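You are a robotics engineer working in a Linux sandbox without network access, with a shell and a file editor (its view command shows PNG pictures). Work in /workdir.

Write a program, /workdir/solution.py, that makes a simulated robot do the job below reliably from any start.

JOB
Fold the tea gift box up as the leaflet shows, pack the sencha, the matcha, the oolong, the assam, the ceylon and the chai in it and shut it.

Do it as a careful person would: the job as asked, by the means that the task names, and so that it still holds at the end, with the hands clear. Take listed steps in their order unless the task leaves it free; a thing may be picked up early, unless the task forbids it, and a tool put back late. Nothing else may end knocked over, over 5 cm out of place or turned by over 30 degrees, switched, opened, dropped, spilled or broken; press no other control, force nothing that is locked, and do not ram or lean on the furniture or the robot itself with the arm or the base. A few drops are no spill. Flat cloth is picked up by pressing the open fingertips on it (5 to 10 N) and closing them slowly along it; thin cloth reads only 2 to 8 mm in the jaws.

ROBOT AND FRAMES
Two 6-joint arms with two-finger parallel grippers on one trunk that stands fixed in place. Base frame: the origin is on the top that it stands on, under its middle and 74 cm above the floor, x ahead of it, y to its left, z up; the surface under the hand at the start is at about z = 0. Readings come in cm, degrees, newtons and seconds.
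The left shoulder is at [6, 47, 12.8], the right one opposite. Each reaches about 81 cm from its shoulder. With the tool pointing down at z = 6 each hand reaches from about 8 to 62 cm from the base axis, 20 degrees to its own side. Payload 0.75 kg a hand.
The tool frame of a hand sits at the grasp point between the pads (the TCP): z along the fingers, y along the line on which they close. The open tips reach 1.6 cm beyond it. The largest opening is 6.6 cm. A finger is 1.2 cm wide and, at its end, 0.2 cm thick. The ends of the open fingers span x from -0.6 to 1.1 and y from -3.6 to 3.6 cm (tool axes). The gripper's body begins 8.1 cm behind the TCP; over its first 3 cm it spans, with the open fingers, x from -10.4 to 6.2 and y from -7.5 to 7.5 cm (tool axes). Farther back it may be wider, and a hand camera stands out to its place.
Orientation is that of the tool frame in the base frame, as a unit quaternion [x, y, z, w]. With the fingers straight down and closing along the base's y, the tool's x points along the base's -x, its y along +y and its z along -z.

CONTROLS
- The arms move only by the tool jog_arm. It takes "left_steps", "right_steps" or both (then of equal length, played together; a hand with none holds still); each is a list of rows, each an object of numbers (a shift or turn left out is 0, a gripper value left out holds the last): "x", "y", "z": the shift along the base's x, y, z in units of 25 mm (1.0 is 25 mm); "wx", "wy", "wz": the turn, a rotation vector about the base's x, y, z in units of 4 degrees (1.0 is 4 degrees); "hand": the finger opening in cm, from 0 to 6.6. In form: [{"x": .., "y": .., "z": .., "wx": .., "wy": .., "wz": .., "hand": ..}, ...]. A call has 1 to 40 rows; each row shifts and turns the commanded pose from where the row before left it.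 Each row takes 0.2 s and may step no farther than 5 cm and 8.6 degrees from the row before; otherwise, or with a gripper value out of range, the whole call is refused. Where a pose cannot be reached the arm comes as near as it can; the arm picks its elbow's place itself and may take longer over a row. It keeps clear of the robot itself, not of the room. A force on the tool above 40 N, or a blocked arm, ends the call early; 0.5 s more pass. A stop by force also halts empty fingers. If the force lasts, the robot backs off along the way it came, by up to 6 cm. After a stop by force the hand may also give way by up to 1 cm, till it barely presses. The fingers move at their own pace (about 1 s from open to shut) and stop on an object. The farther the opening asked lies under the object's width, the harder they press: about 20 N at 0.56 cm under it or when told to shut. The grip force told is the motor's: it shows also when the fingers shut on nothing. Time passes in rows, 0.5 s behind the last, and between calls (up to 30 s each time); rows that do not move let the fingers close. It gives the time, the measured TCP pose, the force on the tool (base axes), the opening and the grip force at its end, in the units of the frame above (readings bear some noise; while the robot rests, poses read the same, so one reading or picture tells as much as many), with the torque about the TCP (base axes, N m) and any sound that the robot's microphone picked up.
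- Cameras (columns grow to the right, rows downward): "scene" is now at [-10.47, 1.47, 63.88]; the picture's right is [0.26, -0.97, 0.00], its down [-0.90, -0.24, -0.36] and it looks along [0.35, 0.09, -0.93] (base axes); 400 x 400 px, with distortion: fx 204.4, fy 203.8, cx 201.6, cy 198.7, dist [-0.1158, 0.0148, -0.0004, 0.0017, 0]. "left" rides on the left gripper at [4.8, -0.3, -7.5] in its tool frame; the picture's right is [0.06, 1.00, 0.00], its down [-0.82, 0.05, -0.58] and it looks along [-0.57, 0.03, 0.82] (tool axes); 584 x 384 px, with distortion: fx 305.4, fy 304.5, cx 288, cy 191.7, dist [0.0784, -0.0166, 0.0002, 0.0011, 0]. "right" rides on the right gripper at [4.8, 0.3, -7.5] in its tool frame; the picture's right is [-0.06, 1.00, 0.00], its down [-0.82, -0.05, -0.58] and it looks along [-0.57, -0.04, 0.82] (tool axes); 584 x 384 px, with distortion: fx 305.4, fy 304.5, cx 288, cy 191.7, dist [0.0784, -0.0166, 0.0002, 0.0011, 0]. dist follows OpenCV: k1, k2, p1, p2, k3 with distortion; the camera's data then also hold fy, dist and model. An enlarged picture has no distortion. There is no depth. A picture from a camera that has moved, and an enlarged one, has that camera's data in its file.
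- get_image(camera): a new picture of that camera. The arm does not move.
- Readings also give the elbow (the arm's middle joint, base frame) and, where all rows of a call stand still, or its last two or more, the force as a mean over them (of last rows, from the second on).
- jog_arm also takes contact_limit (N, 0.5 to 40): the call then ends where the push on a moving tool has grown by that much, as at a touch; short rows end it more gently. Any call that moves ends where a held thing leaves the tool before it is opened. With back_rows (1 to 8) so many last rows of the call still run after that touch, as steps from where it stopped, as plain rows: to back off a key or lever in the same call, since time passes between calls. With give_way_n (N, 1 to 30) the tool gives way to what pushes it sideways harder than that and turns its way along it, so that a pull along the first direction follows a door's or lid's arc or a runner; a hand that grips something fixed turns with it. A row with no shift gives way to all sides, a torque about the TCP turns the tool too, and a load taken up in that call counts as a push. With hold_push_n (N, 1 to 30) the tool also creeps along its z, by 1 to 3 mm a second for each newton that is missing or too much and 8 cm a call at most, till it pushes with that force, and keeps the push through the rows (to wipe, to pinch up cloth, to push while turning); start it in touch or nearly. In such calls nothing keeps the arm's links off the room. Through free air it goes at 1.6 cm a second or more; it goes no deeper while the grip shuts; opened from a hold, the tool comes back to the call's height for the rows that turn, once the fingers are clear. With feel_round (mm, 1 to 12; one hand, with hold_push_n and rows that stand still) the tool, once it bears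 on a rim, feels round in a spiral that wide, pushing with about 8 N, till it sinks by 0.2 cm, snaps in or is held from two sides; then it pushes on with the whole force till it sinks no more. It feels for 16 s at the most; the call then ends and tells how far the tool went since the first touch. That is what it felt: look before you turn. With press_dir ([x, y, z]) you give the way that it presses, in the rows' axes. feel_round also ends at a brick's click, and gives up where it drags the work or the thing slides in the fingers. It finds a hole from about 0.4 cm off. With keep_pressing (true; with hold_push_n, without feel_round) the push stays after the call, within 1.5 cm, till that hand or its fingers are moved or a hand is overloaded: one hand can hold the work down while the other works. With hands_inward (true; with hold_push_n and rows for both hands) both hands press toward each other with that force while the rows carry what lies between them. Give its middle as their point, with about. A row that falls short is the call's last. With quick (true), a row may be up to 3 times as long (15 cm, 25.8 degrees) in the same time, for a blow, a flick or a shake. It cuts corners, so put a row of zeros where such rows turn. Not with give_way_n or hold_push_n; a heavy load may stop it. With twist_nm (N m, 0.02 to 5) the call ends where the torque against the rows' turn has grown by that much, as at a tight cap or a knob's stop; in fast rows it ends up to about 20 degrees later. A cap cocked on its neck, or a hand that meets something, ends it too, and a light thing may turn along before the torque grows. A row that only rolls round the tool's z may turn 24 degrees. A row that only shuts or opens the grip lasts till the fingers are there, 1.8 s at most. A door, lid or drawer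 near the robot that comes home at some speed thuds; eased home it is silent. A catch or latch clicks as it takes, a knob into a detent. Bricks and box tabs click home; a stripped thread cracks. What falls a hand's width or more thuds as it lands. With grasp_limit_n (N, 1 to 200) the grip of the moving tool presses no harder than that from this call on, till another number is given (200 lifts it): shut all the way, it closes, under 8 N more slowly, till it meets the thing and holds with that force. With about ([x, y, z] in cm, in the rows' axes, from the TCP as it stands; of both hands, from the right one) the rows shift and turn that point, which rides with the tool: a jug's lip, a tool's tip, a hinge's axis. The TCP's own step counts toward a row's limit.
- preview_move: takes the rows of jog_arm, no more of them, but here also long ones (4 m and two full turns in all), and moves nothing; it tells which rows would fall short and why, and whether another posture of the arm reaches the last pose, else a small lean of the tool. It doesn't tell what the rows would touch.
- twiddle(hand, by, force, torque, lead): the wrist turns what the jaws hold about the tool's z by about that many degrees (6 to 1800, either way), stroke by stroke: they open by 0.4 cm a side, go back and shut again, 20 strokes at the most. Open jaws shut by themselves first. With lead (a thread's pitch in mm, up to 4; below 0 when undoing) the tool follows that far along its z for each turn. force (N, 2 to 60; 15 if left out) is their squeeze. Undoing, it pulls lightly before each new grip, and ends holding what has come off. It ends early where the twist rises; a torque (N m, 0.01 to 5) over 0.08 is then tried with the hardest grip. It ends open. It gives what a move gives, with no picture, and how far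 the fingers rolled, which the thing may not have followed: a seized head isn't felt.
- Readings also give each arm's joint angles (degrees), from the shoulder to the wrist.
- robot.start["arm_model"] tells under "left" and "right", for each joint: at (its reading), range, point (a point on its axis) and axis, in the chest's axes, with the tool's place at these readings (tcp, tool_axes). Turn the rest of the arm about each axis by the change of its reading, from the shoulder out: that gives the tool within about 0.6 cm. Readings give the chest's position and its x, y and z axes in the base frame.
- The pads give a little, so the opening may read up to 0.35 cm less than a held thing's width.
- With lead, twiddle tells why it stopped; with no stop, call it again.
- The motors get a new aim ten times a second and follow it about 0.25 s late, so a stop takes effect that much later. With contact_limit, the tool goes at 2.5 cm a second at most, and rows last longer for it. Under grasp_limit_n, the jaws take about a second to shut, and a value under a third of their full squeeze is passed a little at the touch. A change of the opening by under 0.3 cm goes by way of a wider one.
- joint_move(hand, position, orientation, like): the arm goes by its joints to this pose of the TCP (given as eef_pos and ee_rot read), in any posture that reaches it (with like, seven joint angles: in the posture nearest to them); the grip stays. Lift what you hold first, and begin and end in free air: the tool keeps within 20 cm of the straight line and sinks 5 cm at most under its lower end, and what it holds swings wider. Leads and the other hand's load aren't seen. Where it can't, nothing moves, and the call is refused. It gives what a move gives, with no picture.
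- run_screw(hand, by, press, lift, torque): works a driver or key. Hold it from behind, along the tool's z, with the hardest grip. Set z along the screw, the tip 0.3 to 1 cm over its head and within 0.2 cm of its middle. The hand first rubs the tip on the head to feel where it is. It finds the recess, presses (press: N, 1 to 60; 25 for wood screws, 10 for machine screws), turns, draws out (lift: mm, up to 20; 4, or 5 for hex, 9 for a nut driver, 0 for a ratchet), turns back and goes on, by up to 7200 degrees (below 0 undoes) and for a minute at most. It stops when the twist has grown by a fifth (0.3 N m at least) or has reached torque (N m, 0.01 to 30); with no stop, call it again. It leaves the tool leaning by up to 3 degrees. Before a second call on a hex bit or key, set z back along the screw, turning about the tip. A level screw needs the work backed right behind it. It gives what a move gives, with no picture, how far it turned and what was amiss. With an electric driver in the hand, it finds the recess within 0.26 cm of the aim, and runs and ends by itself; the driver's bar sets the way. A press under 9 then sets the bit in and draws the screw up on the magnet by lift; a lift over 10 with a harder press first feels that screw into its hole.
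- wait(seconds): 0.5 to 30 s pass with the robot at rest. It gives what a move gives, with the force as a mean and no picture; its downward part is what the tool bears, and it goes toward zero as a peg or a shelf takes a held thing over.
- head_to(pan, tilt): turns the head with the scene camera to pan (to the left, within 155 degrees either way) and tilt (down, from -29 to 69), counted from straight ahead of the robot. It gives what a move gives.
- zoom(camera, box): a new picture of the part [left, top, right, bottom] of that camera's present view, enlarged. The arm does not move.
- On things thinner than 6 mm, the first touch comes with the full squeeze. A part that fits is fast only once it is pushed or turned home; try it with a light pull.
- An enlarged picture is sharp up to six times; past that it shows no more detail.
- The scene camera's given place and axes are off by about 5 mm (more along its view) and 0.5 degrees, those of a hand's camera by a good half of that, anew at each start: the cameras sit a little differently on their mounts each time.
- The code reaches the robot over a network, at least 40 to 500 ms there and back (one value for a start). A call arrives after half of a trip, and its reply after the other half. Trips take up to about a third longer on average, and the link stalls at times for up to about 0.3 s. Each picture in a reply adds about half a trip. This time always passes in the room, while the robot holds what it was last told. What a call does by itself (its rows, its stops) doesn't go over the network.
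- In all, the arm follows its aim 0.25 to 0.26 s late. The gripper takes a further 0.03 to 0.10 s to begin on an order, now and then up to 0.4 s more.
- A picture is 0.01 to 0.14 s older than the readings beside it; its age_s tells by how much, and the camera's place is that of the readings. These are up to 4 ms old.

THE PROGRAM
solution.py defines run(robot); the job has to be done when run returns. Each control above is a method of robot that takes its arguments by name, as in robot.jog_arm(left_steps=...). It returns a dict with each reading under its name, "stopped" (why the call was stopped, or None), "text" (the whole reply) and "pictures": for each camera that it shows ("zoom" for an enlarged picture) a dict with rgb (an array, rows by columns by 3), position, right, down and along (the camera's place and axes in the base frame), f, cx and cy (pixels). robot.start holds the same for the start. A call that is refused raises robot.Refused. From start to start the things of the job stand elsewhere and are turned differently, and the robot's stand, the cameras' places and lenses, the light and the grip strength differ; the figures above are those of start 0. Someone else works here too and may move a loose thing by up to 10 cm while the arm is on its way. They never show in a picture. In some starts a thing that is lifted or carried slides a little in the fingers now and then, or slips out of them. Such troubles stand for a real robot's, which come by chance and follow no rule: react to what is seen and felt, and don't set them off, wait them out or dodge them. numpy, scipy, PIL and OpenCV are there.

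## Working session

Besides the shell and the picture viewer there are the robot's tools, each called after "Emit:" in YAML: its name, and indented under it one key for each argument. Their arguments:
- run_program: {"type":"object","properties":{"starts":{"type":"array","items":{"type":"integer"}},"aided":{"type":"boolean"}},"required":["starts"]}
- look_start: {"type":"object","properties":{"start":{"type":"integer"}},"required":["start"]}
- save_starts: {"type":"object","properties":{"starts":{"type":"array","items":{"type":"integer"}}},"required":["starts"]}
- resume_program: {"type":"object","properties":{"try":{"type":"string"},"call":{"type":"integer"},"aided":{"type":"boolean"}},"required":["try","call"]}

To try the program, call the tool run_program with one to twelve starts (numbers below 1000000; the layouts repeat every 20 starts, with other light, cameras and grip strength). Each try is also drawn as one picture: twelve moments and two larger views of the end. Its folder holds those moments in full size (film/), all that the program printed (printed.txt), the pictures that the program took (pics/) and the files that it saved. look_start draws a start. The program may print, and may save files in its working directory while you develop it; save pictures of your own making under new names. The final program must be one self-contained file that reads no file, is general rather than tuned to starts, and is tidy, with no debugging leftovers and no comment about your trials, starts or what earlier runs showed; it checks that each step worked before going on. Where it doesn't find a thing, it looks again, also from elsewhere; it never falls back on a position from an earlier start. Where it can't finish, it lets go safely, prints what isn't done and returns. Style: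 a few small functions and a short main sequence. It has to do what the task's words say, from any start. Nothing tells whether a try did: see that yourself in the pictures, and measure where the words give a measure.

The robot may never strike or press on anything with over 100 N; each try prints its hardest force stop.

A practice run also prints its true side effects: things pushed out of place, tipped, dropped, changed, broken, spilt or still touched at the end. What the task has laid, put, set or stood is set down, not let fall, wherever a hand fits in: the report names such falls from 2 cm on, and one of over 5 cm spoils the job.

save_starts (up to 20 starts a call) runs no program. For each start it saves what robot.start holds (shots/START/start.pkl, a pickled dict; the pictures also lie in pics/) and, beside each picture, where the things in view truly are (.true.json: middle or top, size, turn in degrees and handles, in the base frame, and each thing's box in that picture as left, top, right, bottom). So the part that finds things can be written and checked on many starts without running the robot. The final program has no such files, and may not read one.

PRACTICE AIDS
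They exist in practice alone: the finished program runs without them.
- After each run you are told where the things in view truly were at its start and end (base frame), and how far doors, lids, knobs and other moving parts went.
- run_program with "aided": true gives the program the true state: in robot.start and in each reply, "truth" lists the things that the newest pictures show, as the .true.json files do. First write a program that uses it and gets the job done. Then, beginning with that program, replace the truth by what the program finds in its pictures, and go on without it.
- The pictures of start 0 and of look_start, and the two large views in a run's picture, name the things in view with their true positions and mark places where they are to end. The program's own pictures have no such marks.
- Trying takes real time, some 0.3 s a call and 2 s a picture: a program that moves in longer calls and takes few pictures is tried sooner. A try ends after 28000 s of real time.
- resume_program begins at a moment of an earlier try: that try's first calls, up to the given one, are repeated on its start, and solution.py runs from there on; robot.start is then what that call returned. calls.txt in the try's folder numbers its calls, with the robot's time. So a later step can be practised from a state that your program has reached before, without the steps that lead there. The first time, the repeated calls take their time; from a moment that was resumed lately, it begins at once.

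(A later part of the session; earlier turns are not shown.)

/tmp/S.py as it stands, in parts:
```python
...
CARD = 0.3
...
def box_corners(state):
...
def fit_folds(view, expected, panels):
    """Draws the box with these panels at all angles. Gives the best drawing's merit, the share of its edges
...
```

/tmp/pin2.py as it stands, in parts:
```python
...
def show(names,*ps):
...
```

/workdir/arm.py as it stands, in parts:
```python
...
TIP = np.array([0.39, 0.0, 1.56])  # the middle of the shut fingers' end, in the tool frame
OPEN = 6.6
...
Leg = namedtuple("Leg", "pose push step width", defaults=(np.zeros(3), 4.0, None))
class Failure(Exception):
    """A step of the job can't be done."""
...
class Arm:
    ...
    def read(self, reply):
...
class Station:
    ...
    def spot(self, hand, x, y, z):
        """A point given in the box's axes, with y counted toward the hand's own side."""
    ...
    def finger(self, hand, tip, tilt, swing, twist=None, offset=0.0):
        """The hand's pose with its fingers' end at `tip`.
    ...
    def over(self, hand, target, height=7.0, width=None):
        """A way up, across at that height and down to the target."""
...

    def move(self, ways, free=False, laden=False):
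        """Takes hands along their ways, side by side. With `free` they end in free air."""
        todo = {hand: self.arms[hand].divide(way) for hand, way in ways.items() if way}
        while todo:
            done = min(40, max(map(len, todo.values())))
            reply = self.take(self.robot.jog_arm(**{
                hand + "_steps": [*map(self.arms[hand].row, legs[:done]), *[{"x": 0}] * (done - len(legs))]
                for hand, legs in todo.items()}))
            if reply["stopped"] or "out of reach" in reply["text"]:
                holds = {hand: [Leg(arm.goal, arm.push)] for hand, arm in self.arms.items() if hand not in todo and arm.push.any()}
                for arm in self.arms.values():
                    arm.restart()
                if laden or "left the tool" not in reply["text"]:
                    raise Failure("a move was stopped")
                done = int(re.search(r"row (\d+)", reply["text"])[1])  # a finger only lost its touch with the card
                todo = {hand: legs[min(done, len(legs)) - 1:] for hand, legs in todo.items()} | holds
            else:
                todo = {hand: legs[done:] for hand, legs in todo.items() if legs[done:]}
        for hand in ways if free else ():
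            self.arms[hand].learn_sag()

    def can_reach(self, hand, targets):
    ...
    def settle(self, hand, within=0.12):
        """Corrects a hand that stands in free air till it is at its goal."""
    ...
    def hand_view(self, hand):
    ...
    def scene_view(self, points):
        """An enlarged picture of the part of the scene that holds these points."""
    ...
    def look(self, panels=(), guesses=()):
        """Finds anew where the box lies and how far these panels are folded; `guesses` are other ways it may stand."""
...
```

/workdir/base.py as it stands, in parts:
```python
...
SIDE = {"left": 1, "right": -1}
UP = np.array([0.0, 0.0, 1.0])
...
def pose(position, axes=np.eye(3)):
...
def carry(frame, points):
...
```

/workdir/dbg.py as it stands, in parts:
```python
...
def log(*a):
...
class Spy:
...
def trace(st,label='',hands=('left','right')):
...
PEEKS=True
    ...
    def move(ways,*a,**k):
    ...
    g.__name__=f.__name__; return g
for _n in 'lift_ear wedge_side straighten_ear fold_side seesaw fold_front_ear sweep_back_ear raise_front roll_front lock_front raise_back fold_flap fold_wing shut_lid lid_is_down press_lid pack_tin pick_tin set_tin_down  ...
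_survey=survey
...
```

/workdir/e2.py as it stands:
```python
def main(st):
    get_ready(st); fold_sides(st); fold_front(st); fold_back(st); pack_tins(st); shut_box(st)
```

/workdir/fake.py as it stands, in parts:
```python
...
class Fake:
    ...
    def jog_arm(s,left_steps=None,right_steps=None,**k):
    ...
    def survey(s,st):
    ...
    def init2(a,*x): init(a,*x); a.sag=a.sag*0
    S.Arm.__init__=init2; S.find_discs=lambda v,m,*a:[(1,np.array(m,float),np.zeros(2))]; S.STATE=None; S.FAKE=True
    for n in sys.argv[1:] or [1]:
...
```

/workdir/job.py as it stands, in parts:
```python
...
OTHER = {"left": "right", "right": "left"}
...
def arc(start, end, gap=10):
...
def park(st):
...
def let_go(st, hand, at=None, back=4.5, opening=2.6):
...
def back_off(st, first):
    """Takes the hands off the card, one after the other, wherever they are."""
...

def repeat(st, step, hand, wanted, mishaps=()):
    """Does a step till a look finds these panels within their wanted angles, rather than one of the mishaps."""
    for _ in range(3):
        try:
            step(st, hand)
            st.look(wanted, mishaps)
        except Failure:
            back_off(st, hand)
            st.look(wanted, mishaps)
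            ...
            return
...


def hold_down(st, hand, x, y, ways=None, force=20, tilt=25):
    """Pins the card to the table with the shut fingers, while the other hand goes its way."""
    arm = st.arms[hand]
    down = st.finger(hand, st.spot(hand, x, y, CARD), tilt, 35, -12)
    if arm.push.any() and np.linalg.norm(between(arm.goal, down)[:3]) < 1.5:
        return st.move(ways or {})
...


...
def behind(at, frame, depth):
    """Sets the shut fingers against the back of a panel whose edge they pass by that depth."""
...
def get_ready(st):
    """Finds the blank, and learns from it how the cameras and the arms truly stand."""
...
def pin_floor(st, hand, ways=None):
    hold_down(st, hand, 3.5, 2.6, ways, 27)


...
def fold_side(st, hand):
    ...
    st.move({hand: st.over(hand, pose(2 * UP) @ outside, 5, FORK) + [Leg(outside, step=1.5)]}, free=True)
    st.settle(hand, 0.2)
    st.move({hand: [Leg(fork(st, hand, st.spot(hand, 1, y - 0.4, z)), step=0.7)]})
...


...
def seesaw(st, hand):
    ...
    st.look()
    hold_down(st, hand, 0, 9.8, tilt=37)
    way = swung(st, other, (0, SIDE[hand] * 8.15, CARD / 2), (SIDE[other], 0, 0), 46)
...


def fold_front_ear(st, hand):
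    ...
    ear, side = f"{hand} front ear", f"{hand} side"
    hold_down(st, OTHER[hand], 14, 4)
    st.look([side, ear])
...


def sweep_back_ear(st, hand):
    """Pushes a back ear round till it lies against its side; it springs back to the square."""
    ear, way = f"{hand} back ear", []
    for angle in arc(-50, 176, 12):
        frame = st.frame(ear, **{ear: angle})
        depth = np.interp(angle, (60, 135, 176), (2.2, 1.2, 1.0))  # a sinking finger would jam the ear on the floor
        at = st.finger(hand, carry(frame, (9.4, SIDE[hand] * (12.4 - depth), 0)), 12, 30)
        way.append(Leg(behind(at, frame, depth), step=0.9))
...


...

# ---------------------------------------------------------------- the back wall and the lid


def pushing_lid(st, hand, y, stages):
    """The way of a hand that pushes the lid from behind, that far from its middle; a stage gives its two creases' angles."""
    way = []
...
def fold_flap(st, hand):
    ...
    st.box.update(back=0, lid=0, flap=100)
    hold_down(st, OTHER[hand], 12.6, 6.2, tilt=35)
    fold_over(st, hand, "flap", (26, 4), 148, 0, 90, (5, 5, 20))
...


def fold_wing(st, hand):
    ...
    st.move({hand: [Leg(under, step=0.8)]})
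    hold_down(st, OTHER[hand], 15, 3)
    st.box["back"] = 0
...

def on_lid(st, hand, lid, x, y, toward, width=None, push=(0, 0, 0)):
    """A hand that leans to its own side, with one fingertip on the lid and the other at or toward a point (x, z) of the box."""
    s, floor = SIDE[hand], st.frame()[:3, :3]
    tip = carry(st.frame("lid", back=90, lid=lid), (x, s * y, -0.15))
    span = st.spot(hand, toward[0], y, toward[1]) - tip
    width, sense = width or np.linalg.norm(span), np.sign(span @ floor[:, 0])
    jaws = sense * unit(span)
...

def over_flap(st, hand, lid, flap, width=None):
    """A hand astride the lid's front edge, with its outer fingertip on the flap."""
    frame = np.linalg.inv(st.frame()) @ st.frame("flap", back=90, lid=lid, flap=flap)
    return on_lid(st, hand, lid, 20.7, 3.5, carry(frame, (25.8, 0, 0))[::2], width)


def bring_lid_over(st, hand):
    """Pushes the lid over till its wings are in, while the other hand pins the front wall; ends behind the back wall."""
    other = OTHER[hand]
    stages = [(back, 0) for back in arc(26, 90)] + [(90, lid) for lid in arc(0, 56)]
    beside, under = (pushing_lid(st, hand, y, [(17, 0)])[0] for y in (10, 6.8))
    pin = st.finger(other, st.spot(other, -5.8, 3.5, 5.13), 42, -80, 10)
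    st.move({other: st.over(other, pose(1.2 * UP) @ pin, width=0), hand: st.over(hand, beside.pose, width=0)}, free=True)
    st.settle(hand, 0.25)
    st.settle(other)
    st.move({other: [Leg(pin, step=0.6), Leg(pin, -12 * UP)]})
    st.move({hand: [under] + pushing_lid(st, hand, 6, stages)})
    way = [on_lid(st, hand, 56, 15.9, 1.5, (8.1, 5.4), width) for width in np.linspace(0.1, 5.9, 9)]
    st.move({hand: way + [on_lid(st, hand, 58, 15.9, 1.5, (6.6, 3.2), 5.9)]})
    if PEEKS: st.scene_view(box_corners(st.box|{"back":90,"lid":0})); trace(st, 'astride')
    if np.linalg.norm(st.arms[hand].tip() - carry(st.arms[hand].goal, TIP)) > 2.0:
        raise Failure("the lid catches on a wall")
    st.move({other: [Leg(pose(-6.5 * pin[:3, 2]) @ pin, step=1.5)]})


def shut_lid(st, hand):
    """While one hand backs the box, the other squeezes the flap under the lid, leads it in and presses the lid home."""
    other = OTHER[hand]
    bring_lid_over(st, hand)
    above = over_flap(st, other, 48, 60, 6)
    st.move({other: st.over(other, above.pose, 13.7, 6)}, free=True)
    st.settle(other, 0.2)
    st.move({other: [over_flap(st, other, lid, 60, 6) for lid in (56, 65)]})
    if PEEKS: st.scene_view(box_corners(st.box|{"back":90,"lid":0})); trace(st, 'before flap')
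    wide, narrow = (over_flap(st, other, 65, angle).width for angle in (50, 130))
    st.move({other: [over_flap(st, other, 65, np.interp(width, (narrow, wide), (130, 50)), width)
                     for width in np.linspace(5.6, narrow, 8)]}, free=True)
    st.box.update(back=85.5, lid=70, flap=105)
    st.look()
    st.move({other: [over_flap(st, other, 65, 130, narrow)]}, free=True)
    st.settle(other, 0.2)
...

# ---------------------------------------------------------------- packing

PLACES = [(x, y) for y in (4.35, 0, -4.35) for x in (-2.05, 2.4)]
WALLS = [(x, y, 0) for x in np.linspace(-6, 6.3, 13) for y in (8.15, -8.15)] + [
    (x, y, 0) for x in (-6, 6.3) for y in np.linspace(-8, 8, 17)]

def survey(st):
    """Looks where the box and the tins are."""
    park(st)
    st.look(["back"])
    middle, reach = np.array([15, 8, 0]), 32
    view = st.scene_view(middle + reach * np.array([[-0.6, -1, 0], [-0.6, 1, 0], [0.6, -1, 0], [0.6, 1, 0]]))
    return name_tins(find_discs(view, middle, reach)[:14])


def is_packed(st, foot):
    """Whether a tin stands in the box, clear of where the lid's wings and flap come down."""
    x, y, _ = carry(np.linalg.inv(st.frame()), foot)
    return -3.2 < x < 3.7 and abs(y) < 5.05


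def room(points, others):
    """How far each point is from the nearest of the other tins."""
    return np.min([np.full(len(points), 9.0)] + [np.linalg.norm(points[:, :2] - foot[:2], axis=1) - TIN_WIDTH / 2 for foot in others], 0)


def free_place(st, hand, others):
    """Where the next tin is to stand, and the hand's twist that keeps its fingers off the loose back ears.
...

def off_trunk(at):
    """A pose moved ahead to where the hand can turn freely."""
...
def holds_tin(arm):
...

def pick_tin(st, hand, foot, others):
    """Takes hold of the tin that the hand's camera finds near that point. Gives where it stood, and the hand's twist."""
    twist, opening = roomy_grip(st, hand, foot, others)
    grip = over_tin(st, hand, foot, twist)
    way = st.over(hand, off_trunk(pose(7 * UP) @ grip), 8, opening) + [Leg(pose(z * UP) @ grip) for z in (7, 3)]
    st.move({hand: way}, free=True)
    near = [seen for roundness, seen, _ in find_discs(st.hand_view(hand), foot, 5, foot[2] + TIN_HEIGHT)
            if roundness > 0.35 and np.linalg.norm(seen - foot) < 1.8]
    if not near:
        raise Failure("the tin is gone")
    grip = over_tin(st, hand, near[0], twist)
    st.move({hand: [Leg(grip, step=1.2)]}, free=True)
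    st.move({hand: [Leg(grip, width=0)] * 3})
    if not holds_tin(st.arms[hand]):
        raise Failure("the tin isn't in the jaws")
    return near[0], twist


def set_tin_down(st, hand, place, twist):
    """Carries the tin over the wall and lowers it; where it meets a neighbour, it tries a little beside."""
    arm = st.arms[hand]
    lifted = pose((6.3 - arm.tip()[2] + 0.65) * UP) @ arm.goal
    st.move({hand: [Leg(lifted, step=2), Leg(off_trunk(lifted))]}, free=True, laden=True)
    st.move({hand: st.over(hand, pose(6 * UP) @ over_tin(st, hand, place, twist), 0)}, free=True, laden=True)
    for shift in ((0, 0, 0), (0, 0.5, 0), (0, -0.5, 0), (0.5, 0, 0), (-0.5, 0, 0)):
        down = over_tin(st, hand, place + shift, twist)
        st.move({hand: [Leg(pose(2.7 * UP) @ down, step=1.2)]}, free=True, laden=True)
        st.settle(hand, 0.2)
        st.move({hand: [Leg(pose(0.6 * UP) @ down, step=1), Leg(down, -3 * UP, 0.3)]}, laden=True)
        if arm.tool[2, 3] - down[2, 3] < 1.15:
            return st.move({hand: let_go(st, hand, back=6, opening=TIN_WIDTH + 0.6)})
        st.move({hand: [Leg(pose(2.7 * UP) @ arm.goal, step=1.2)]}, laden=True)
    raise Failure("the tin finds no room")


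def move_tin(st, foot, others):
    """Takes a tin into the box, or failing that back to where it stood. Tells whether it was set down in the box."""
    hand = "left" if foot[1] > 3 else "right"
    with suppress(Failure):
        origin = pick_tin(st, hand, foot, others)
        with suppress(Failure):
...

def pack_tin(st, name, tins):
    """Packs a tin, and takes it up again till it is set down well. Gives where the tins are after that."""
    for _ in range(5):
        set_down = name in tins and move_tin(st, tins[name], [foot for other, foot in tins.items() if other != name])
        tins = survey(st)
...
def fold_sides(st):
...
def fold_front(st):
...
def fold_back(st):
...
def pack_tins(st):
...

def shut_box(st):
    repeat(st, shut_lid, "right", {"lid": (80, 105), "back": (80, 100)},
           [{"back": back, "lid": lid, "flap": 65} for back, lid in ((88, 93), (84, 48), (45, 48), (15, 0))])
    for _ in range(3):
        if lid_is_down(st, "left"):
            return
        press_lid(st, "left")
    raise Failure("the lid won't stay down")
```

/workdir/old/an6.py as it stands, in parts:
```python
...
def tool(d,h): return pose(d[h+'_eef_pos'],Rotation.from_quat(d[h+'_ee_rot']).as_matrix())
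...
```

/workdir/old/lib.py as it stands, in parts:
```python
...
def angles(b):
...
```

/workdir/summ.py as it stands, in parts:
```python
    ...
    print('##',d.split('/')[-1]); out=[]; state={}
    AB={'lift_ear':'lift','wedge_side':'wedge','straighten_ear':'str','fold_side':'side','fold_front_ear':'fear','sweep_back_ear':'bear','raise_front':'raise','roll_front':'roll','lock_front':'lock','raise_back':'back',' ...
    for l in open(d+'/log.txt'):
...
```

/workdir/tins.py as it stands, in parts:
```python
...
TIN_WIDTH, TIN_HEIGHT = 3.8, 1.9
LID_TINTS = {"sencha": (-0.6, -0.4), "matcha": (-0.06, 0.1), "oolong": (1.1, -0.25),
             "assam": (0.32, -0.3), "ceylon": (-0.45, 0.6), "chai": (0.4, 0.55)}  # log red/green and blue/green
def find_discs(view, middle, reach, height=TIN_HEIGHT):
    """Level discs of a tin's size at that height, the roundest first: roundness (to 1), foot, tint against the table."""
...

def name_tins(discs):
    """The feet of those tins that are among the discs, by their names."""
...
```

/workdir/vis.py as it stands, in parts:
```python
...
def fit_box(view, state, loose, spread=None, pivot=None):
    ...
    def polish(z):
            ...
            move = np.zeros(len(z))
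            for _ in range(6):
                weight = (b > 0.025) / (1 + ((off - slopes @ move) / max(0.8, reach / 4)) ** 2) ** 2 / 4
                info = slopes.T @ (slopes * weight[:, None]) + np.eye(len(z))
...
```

View /tmp/m0.png

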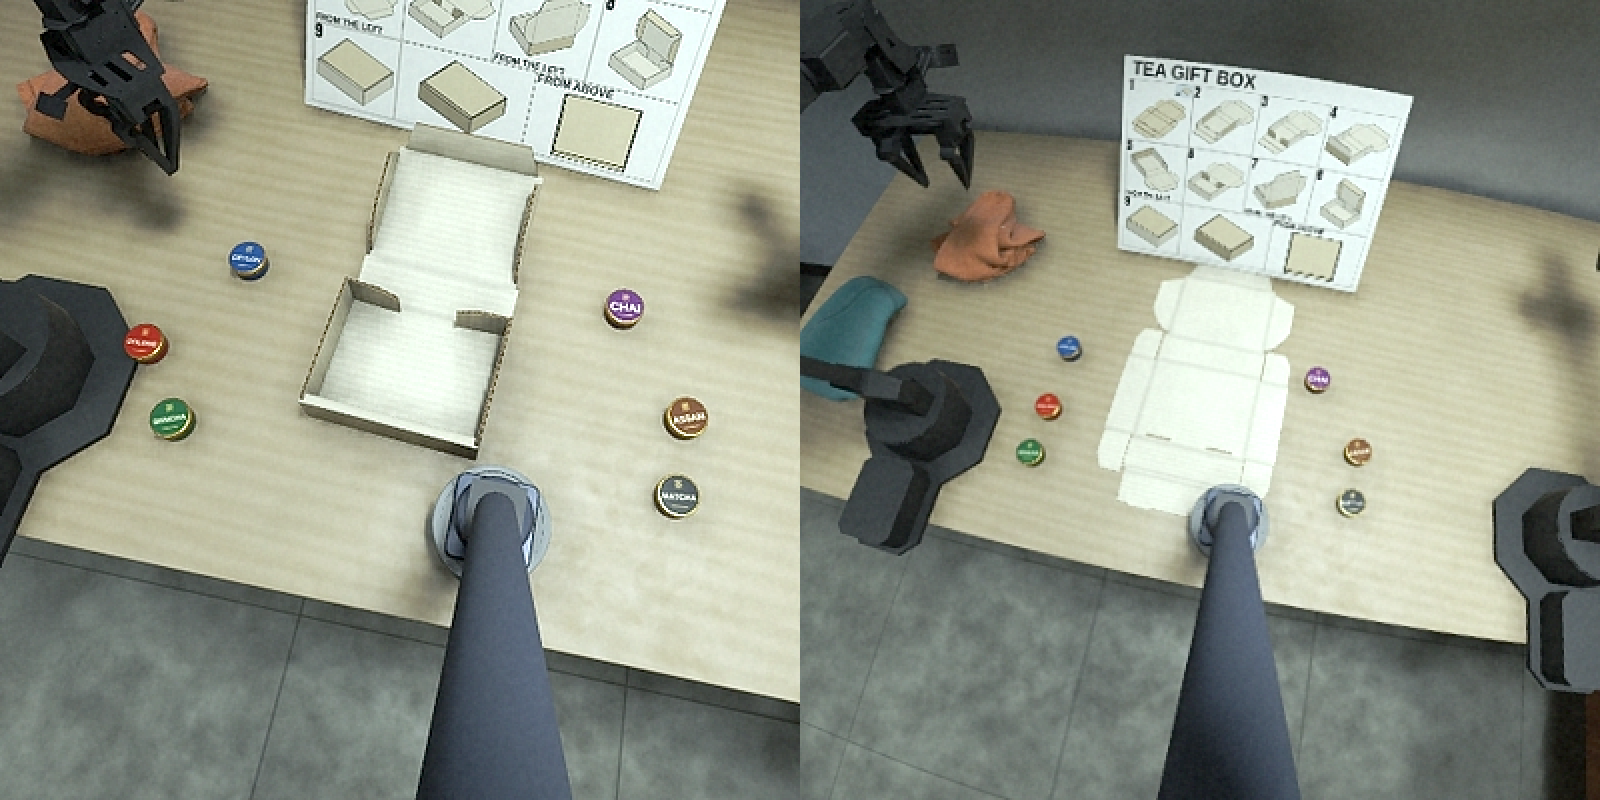

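```bash
cd /workdir; mkdir -p old/v070; cp job.py arm.py dbg.py old/v070/; python3 - <<'E'
s=open('job.py').read()
def rep(a,b,n=1):
    global s
    assert s.count(a)>=1,a
    assert n==0 or s.count(a)==n,(a,s.count(a))
    s=s.replace(a,b)
def between(a,b,new):
    global s
    i=s.index(a); j=s.index(b,i); s=s[:i]+new+s[j:]
# pins
between('def repeat(','def hold_down','''def attempt(st, step, hand, panels, mishaps=()):
    """Tries a step and looks how these panels stand then: as meant, or as in one of the mishaps."""
    try:
        step(st, hand)
        st.look(panels, mishaps)
    except Failure:
        back_off(st, hand)
        st.look(panels, mishaps)


def repeat(st, step, hand, wanted, mishaps=()):
    """Does a step till these panels stand within their wanted angles."""
    for _ in range(3):
        attempt(st, step, hand, wanted, mishaps)
        if all(low <= st.box[panel] <= high for panel, (low, high) in wanted.items()):
            return
    raise Failure(f"the {next(iter(wanted))} panel won't fold")


''')
rep('''def hold_down(st, hand, x, y, ways=None, force=20, tilt=25):
    """Pins the card to the table with the shut fingers, while the other hand goes its way."""''','''def hold_down(st, hand, x, y, stance=(25, 35, -12), ways=None, force=20):
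    """Pins the card to the table with the shut fingers, while the other hand goes its way.

    The stance (tilt, swing and twist) keeps the hand clear of the other one and of the walls."""''')
rep("st.spot(hand, x, y, CARD), tilt, 35, -12)","st.spot(hand, x, y, CARD), *stance)")
rep("hold_down(st, hand, 3.5, 2.6, ways, 27)","hold_down(st, hand, 3.5, 3, (25, 15, 20), ways, 27)")
rep("hold_down(st, hand, 0, 9.8, tilt=37)","hold_down(st, hand, 0, 9.8, (37, 35, -12))")
rep("hold_down(st, OTHER[hand], 14, 4)","hold_down(st, OTHER[hand], 14, 5.2)")
rep("hold_down(st, OTHER[hand], 12.6, 6.2, tilt=35)","hold_down(st, OTHER[hand], 12.6, 6.2, (35, 15, 0))")
rep("hold_down(st, OTHER[hand], 15, 3)","hold_down(st, OTHER[hand], 13, 3.3, (27, 5, 28))")
between('def sweep_back_ear','    st.settle(hand, 0.2)','''def sweep_back_ear(st, hand):
    """Pushes a back ear round till it lies against its side; it springs back to the square."""
    ear = f"{hand} back ear"
    frames = [st.frame(ear, **{ear: angle}) for angle in arc(-50, 176, 12)]
    way = [Leg(behind(st.finger(hand, carry(f, (9.4, SIDE[hand] * 10.6, 0)), 12, 30), f, 1.8), step=0.9) for f in frames]
    hold_down(st, OTHER[hand], -3, 2.6, (24, 15, 10), {hand: st.over(hand, pose(3 * UP) @ way[0].pose, width=0)})
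''')
between('def over_flap','# ---------------------------------------------------------------- packing','''def over_flap(st, hand, lid, flap, width=None):
    """A hand astride the lid's front edge, with its outer fingertip on the flap."""
    frame = np.linalg.inv(st.frame()) @ st.frame("flap", back=90, lid=lid, flap=flap)
    return on_lid(st, hand, lid, LID_FRONT, carry(frame, (25.8, 0, 0))[::2], width)


def bring_lid_over(st, hand):
    """Pushes the lid over till its wings are in, while the other hand pins the front wall."""
    other = OTHER[hand]
    stages = [(back, 0) for back in arc(26, 90)] + [(90, lid) for lid in arc(0, 56)]
    beside, under = (pushing_lid(st, hand, y, [(17, 0)])[0] for y in (10, 6.8))
    pin = st.finger(other, st.spot(other, -5.8, 3.5, 5.13), 42, -80, 10)
    st.move({other: st.over(other, pose(1.2 * UP) @ pin, width=0), hand: st.over(hand, beside.pose, width=0)}, free=True)
    st.settle(hand, 0.25)
    st.settle(other)
    st.move({other: [Leg(pin, step=0.6), Leg(pin, -12 * UP)]})
    st.move({hand: [under] + pushing_lid(st, hand, 6, stages)})


def back_the_box(st, hand):
    """Goes astride the lid's hinge, with one fingertip on the lid and the other behind the back wall."""
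    arm, other = st.arms[hand], OTHER[hand]
    way = [on_lid(st, hand, 56, LID_REAR, (8.1, 5.4), width) for width in np.linspace(0.1, 5.9, 9)]
    if st.box["back"] < 75 or st.box["lid"] < 40:
        bring_lid_over(st, hand)
    else:
        way = st.over(hand, pose(2 * UP) @ way[-1].pose, 10, 5.9) + way[-1:]
    st.move({hand: way + [on_lid(st, hand, 58, LID_REAR, (6.6, 3.2), 5.9)]})
    if PEEKS: st.scene_view(box_corners(st.box|{"back":90,"lid":0})); trace(st, 'astride')
    if np.linalg.norm(arm.tip() - carry(arm.goal, TIP)) > 2.0:
        raise Failure("the lid catches on a wall")
    st.move({other: [Leg(pose(-6.5 * st.arms[other].goal[:3, 2]) @ st.arms[other].goal, step=1.5)]})


def tuck_flap(st, hand):
    """Squeezes the flap under the lid and leads its edge in; where that lands on the front wall, it squeezes farther."""
    arm = st.arms[hand]
    st.move({hand: st.over(hand, over_flap(st, hand, 48, 60, 6).pose, 13.7, 6)}, free=True)
    st.settle(hand, 0.2)
    st.move({hand: [over_flap(st, hand, lid, 60, 6) for lid in (56, 65)]})
    if PEEKS: st.scene_view(box_corners(st.box|{"back":90,"lid":0})); trace(st, 'before flap')
    wide, narrow = (over_flap(st, hand, 65, angle).width for angle in (50, 130))
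    st.move({hand: [over_flap(st, hand, 65, np.interp(width, (narrow, wide), (130, 50)), width)
                    for width in np.linspace(5.6, narrow, 8)]}, free=True)
    for give in (0.2, 0.45, 0.45):
        st.box["x"] += give
        squeezed = over_flap(st, hand, 65, 130, narrow)
        st.move({hand: [squeezed]}, free=True)
        st.settle(hand, 0.2)
        if PEEKS: st.scene_view(box_corners(st.box|{"back":90,"lid":0})); trace(st, 'squeezed')
        st.move({hand: [over_flap(st, hand, 73, 130, narrow), on_lid(st, hand, 78, LID_FRONT, (-5.0, 5.3), narrow)]})
        if PEEKS: st.scene_view(box_corners(st.box|{"back":90,"lid":0})); trace(st, 'lowered')
        if arm.tip()[2] - carry(arm.goal, TIP)[2] < 0.6:
            return
        st.move({hand: [squeezed]})
    raise Failure("the flap lands on the front wall")


def shut_lid(st, hand):
    """While the other hand backs the box, this one tucks the flap in and presses the lid home."""
    other = OTHER[hand]
    back_the_box(st, other)
    tuck_flap(st, hand)
    way = [on_lid(st, hand, lid, LID_FRONT, (-8, z), width)
           for lid, z, width in ((82, 4.3, st.arms[hand].width), (83, 5.2, 3.5), (84, 5.5, 4.3), (85, 5.5, 5.2))]
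    home = on_lid(st, hand, 91.5, LID_FRONT, (-8, 4.7), 5.2, (0, 0, -3))
    st.move({hand: way + [home._replace(step=0.3)] * 14}, most=25)
    if PEEKS: st.scene_view(box_corners(st.box|{"back":90,"lid":0})); trace(st, 'pressed')
    st.move({other: [Leg(pose(4 * UP + st.frame()[:3, 0]) @ st.arms[other].goal, step=1)]})
    st.move({hand: [Leg(pose(4 * UP) @ home.pose, step=0.7)]})
    park(st)
    st.box.update(back=88, lid=93, flap=85)


def lid_from_the_side(st, hand):
    """The lid's angle as seen from beside the box, where a gap under it would show."""
    st.move({hand: st.over(hand, st.finger(hand, st.spot(hand, 0, 15.5, 4), 30, 0, 90), 8, OPEN)}, free=True)
    _, _, seen = fit_folds(st.hand_view(hand), {**st.box, "back": 88, "lid": 92}, ["lid"])
    park(st)
    if PEEKS: log("   side look", seen["lid"])
    return seen["lid"]


def press_lid(st, hand):
    down = st.finger(hand, st.spot(hand, -3.3, 0, 4.5), 15, 35)
    st.move({hand: st.over(hand, pose(3 * UP) @ down, 9, 0)}, free=True)
    st.move({hand: [Leg(down, -4 * UP, 0.3)] * 16 + [Leg(pose(4 * UP) @ down, step=0.7)]}, most=25)
    park(st)


''')
rep('''def on_lid(st, hand, lid, x, y, toward, width=None, push=(0, 0, 0)):
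    """A hand that leans to its own side, with one fingertip on the lid and the other at or toward a point (x, z) of the box."""
    s, floor = SIDE[hand], st.frame()[:3, :3]
    tip = carry(st.frame("lid", back=90, lid=lid), (x, s * y, -0.15))
    span = st.spot(hand, toward[0], y, toward[1]) - tip
''','''def on_lid(st, hand, lid, spot, toward, width=None, push=(0, 0, 0)):
    """A hand that leans to its own side, with one fingertip on the lid and the other at or toward a point (x, z) of the box."""
    s, floor = SIDE[hand], st.frame()[:3, :3]
    tip = carry(st.frame("lid", back=90, lid=lid), (*spot, -0.15))
    span = carry(st.frame(), (toward[0], spot[1], toward[1])) - tip
''')
rep('''# ---------------------------------------------------------------- the back wall and the lid

''','''# ---------------------------------------------------------------- the back wall and the lid

LID_FRONT, LID_REAR = (20.7, -0.5), (15.9, -1.5)  # where the hands touch the lid: in line, so that the box doesn't turn

''')
between('def survey(st)','def is_packed','''def survey(st):
    """Looks where the box and the tins are; for a tin that doesn't show, it looks with the hands' cameras too."""
    park(st)
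    st.look(["back"])
    middle, reach = np.array([15, 8, 0]), 32
    view = st.scene_view(middle + reach * np.array([[-0.6, -1, 0], [-0.6, 1, 0], [0.6, -1, 0], [0.6, 1, 0]]))
    tins = name_tins(find_discs(view, middle, reach)[:14], LID_TINTS)
    for hand, x, y in (("left", 15, 29), ("right", 14, -15), ("left", 11, 12)):
        missing = [name for name in LID_TINTS if name not in tins]
        if missing:
            st.move({hand: st.over(hand, st.finger(hand, np.array([x, y, 14]), 0, 0, 0), width=OPEN)}, free=True)
            discs = find_discs(st.hand_view(hand), (x + 9, y), 16)
            tins |= name_tins([disc for disc in discs if room(disc[1][None], tins.values()) > 1], missing)
            park(st)
    return tins


''')
between('def free_place','def off_trunk','''def off_walls(st, points):
    return np.linalg.norm(points[:, None, :2] - carry(st.frame(), WALLS)[:, :2], axis=2).min(1)


def free_place(st, hand, others):
    """Where the next tin is to stand, and the hand's stance that keeps its fingers off the loose back ears.

    It is the free place nearest to the hand's side, or a little off that if neighbours crowd it."""
    places = np.array([(x, SIDE[hand] * y, CARD) for x, y in PLACES])
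    place = places[np.argmax(np.minimum(room(carry(st.frame(), places), others), 1))]
    shifts = np.array([(x, y, 0) for x in np.linspace(-0.6, 0.6, 7) for y in np.linspace(-0.6, 0.6, 7)])
    spots = carry(st.frame(), np.clip(place + shifts, (-2.3, -4.5, 0), (2.7, 4.5, 1)))
    merit = np.minimum(room(spots, others), 2.5) - 0.3 * np.linalg.norm(shifts, axis=1)
    return spots[merit.argmax()], (135 if place[0] > 0 and SIDE[hand] * place[1] > 0 else 45, 0)


def open_spot(st, hand, foot, others):
    """A free spot on the table near a tin, far enough from the arm's foot and from the trunk for an upright hand."""
    shifts = np.array([(x, y, 0) for x in range(11) for y in range(-10, 11)])
    spots = foot + shifts
    off_arm, off_mast = (np.linalg.norm(spots[:, :2] - middle, axis=1) for middle in (st.arms[hand].points[0, :2], 0))
    clear = np.min([room(spots, others), off_walls(st, spots) - 3, off_arm - 15, off_mast - 10], 0)
    return spots[(np.minimum(clear, 3) - 0.1 * np.linalg.norm(shifts, axis=1)).argmax()]


def over_tin(st, hand, foot, stance):
    """The pose of the hand at a tin that stands on that point. The stance is its twist and its tilt about the jaws' line."""
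    twist, tilt = stance
    return st.finger(hand, foot + 0.65 * UP, tilt, twist + 90, twist)


def roomy_grip(st, hand, foot, others):
    """The stance and the opening that keep the fingers best clear of the tin's neighbours and of the walls.

    The hand tilts only where it can't reach the tin upright."""
    def merit(choice):
        twist, opening = choice
        corners = [(x, s * (opening / 2 + 0.6), 0) for x in (-0.5, 1.1) for s in (1, -1)]
        fingers = carry(over_tin(st, hand, foot, (twist, 0)), corners)
        return min(*room(fingers, others), *off_walls(st, fingers) - 0.9, (opening - TIN_WIDTH) / 2) - abs(twist - 45) / 1000

    def in_reach(stance, margin):
        shifts = [(0, 0, 6), *margin * np.array([(1, 1, 0), (-1, 1, 0), (-1, -1, 0), (1, -1, 0)])]
        return st.can_reach(hand, [pose(shift) @ over_tin(st, hand, foot, stance) for shift in shifts])

    choices = [max(((twist, opening) for opening in (4.6, 5.1, 5.6)), key=merit) for twist in range(-30, 121, 15)]
    leeways = (0, 1.2), (0, 0.5), (27, 0.5), (-35, 0.5), (27, 0.2), (27, 0), (-35, 0)
    for (tilt, margin), (twist, opening) in product(leeways, sorted(choices, key=merit, reverse=True)):
        if in_reach((twist, tilt), margin):
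            return (twist, tilt), opening
    raise Failure("the tin is out of reach")


''')
between('def pick_tin','def pack_tin(','''def pick_tin(st, hand, foot, others):
    """Takes hold of the tin that the hand's camera finds near that point. Gives where it stood, and the hand's stance."""
    stance, opening = roomy_grip(st, hand, foot, others)
    grip = over_tin(st, hand, foot, stance)
    way = st.over(hand, off_trunk(pose(7 * UP) @ grip), 8, opening) + [Leg(pose(z * UP) @ grip) for z in (7, 3)]
    st.move({hand: way}, free=True)
    near = [seen for roundness, seen, _ in find_discs(st.hand_view(hand), foot, 5, foot[2] + TIN_HEIGHT)
            if roundness > 0.35 and np.linalg.norm(seen - foot) < 1.8]
    if not near:
        raise Failure("the tin is gone")
    grip = over_tin(st, hand, near[0], stance)
    st.move({hand: [Leg(grip, step=1.2)]}, free=True)
    st.move({hand: [Leg(grip, width=0)] * 3})
    if not holds_tin(st.arms[hand]):
        raise Failure("the tin isn't in the jaws")
    return near[0], stance


def set_tin_down(st, hand, place, stance):
    """Carries the tin over the wall and lowers it; where it meets a neighbour, it tries a little beside."""
    arm = st.arms[hand]
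    lifted = pose((6.3 - arm.tip()[2] + 0.65) * UP) @ arm.goal
    st.move({hand: [Leg(lifted, step=2), Leg(off_trunk(lifted))]}, free=True, laden=True)
    st.move({hand: st.over(hand, pose(6 * UP) @ over_tin(st, hand, place, stance), 0)}, free=True, laden=True)
    for shift in ((0, 0, 0), (0, 0.5, 0), (0, -0.5, 0), (0.5, 0, 0), (-0.5, 0, 0)):
        down = over_tin(st, hand, place + shift, stance)
        st.move({hand: [Leg(pose(2.7 * UP) @ down, step=1.2)]}, free=True, laden=True)
        st.settle(hand, 0.2)
        st.move({hand: [Leg(pose(0.6 * UP) @ down, step=1), Leg(down, -3 * UP, 0.3)]}, laden=True)
        if arm.tool[2, 3] - down[2, 3] < 1.15:
            return st.move({hand: let_go(st, hand, back=6, opening=TIN_WIDTH + 0.6)})
        st.move({hand: [Leg(pose(2.7 * UP) @ arm.goal, step=1.2)]}, laden=True)
    raise Failure("the tin finds no room")


def move_tin(st, foot, others):
    """Takes a tin into the box, or failing that back to where it stood. Tells whether it was set down in the box.

    A tilted hand doesn't fit into the box, so it only sets its tin out in the open."""
    hand = "left" if foot[1] > 3 else "right"
    with suppress(Failure):
        origin, stance = pick_tin(st, hand, foot, others)
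        upright = not stance[1]
        with suppress(Failure):
            set_tin_down(st, hand, *(free_place(st, hand, others) if upright else (open_spot(st, hand, foot, others), stance)))
            return upright
        if holds_tin(st.arms[hand]):
            set_tin_down(st, hand, origin, stance)
    back_off(st, hand)
    return False


''')
rep("    for _ in range(5):\n        set_down","    for _ in range(6):\n        set_down")
s=s[:s.index('def shut_box')]+'''def shut_box(st):
    mishaps = [{"back": back, "lid": lid, "flap": flap}
               for back, lid, flap in ((88, 93, 85), (86, 78, 89), (84, 48, 65), (45, 48, 65), (15, 0, 65))]
    for _ in range(5):
        attempt(st, press_lid if st.box["lid"] > 84 else shut_lid, "left", ["lid", "back"], mishaps)
        if st.box["lid"] > 70:
            st.box["lid"] = lid_from_the_side(st, "left")
        if st.box["lid"] > 91.5:
            return
    raise Failure("the lid won't stay down")
'''
open('job.py','w').write(s)

s=open('tins.py').read()
s=s[:s.index('def name_tins')]+'''def name_tins(discs, names):
    """The feet of those of the named tins that are among the discs."""
    misfit = np.array([[0.5 * np.linalg.norm(tint - LID_TINTS[name]) - roundness for roundness, _, tint in discs]
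                       + [-0.3] * len(names) for name in names])
    return {name: discs[k][1] for name, k in zip(names, linear_sum_assignment(misfit)[1]) if k < len(discs)}
'''
open('tins.py','w').write(s)

s=open('arm.py').read()
rep('''    def move(self, ways, free=False, laden=False):
        """Takes hands along their ways, side by side. With `free` they end in free air."""
''','''    def move(self, ways, free=False, laden=False, most=None):
        """Takes hands along their ways, side by side. With `free` they end in free air; `most` limits their push."""
        limit = {"contact_limit": most} if most else {}
''')
rep("self.robot.jog_arm(**{\n","self.robot.jog_arm(**limit, **{\n")
open('arm.py','w').write(s)
s=open('dbg.py').read()
rep("shut_lid lid_is_down press_lid","shut_lid lid_from_the_side press_lid")
open('dbg.py','w').write(s)
E
sed -i "s/'shut_lid':'shut'/'shut_lid':'shut','lid_from_the_side':'peek'/" summ.py
sed -i "s/S.find_discs=lambda v,m,\*a:\[(1,np.array(m,float),np.zeros(2))\]/S.find_discs=lambda v,m,*a:[(1,np.array([*m[:2],0],float),np.zeros(2))]; S.name_tins=lambda d,n:{k:np.zeros(3) for k in n}/" fake.py
./mk.sh e2.py; python3 fake.py 15 4 | cut -c1-220
```

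```text
start 15
  straighten_ear:940 left jump -30.7; 
  fold_over:871<fold_side:955 hands 2.0;  [L part -2.4,-4.8,-5.6 at 1.5,0.9,11.2 tip 0.2,4.1,2.7 | R part 0.2,7.5,-8.1 at 2.3,-0.5,12.2 tip 3.5,-3.0,0.3]
  fold_over:872<fold_side:955 hands 2.0;  [L part -2.4,-4.8,-5.6 at 1.8,1.4,12.1 tip 0.5,4.5,3.6 | R part 0.2,7.5,-8.1 at 2.3,-0.5,12.2 tip 3.5,-3.0,0.3]
  fold_over:871<fold_side:955 hands 2.0;  [L part 0.2,-7.5,-8.1 at 2.3,0.5,12.2 tip 3.5,3.0,0.3 | R part -2.4,4.8,-5.6 at 1.5,-0.9,11.2 tip 0.2,-4.1,2.7]
  fold_over:872<fold_side:955 hands 2.0;  [L part 0.2,-7.5,-8.1 at 2.3,0.5,12.2 tip 3.5,3.0,0.3 | R part -2.4,4.8,-5.6 at 1.8,-1.4,12.1 tip 0.5,-4.5,3.6]
  fold_front_ear:996 right pole 3.0; 
  pinch:829<fold_front_ear:998 right pole 2.1; 
  pinch:830<fold_front_ear:998 right pole 2.1; 
  fold_front_ear:1000 right pole 1.9; 
  sweep_back_ear:1012 hands 1.7;  [L part -1.8,-7.5,-9.0 at -0.8,-0.4,12.9 tip -3.0,2.6,0.3 | R part 2.2,7.5,-8.1 at 0.0,-1.7,13.6 tip 4.3,-5.4,2.6]
  sweep_back_ear:1012 hands 1.7;  [L part 2.2,-7.5,-8.1 at 0.0,1.6,13.6 tip 4.3,5.4,2.6 | R part -1.8,7.5,-9.0 at -0.8,0.4,12.9 tip -3.0,-2.6,0.3]
  set_tin_down:1390 right jump -27.8; right limit 7.7; 
  set_tin_down:1397 right limit 7.8; 
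  park:754<survey:1279 right limit 7.5; right jump -28.5; 
  bring_lid_over:1192<back_the_box:1204 left jump -25.5; 
  tuck_flap:1230<shut_lid:1242 left pole 2.9; 
time 616 []
start 4
  fold_over:871<fold_side:955 hands 2.0;  [L part -2.4,-4.8,-5.6 at 1.5,0.9,11.2 tip 0.2,4.1,2.7 | R part 0.2,7.5,-8.1 at 2.3,-0.5,12.2 tip 3.5,-3.0,0.3]
  fold_over:872<fold_side:955 hands 2.0;  [L part -2.4,-4.8,-5.6 at 1.8,1.4,12.1 tip 0.5,4.5,3.6 | R part 0.2,7.5,-8.1 at 2.3,-0.5,12.2 tip 3.5,-3.0,0.3]
  fold_over:871<fold_side:955 hands 2.0;  [L part 0.2,-7.5,-8.1 at 2.3,0.5,12.2 tip 3.5,3.0,0.3 | R part -2.4,4.8,-5.6 at 1.5,-0.9,11.2 tip 0.2,-4.1,2.7]
  fold_over:872<fold_side:955 hands 2.0;  [L part 0.2,-7.5,-8.1 at 2.3,0.5,12.2 tip 3.5,3.0,0.3 | R part -2.4,4.8,-5.6 at 1.8,-1.4,12.1 tip 0.5,-4.5,3.6]
  fold_front_ear:1000 right pole 3.2; 
  sweep_back_ear:1012 hands 1.7;  [L part -1.8,-7.5,-9.0 at -0.8,-0.4,12.9 tip -3.0,2.6,0.3 | R part 2.2,7.5,-8.1 at 0.0,-1.7,13.6 tip 4.3,-5.4,2.6]
  sweep_back_ear:1012 hands 1.7;  [L part 2.2,-7.5,-8.1 at 0.0,1.6,13.6 tip 4.3,5.4,2.6 | R part -1.8,7.5,-9.0 at -0.8,0.4,12.9 tip -3.0,-2.6,0.3]
  pick_tin:1372 right pole 3.3; 
  pick_tin:1378 right pole 2.9; 
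  pick_tin:1379 right pole 2.9; 
  set_tin_down:1389 right pole 3.1; 
  set_tin_down:1390 right jump -26.0; 
  park:754<survey:1279 right limit 7.8; right jump -28.3; 
  bring_lid_over:1192<back_the_box:1204 left jump -25.5; right leaflet 1.0; 
  bring_lid_over:1195<back_the_box:1204 right leaflet 1.0; 
  bring_lid_over:1196<back_the_box:1204 right leaflet 1.1; 
  tuck_flap:1230<shut_lid:1242 left pole 2.9; 
time 615 []
```

```bash
cd /workdir; cat > e4.py <<'E'
def hinder(st,k):
    global roomy_grip
    tins=survey(st); keep=roomy_grip
    for h,name,to,stance in (('left',('sencha','oolong')[k],((6,35.1),(11.9,36.7))[k],((85,55)[k],27)),('right',('matcha','assam')[k],((0.5,-6.6),(3.6,-5.8))[k],(95,-35))):
        roomy_grip=lambda *a:(stance,5.1)
        try:
            pick_tin(st,h,tins[name],[]); set_tin_down(st,h,np.array([*to,0.]),stance); park(st)
        except Failure: back_off(st,h)
    roomy_grip=keep
def main(st):
    get_ready(st); k=int(st.box['y']*1000)%4; fold_sides(st); fold_front(st); fold_back(st)
    if k<2: log('HINDER',k); hinder(st,k)
    pack_tins(st); shut_box(st)
E
./mk.sh e4.py
```

```text
(no output)
```

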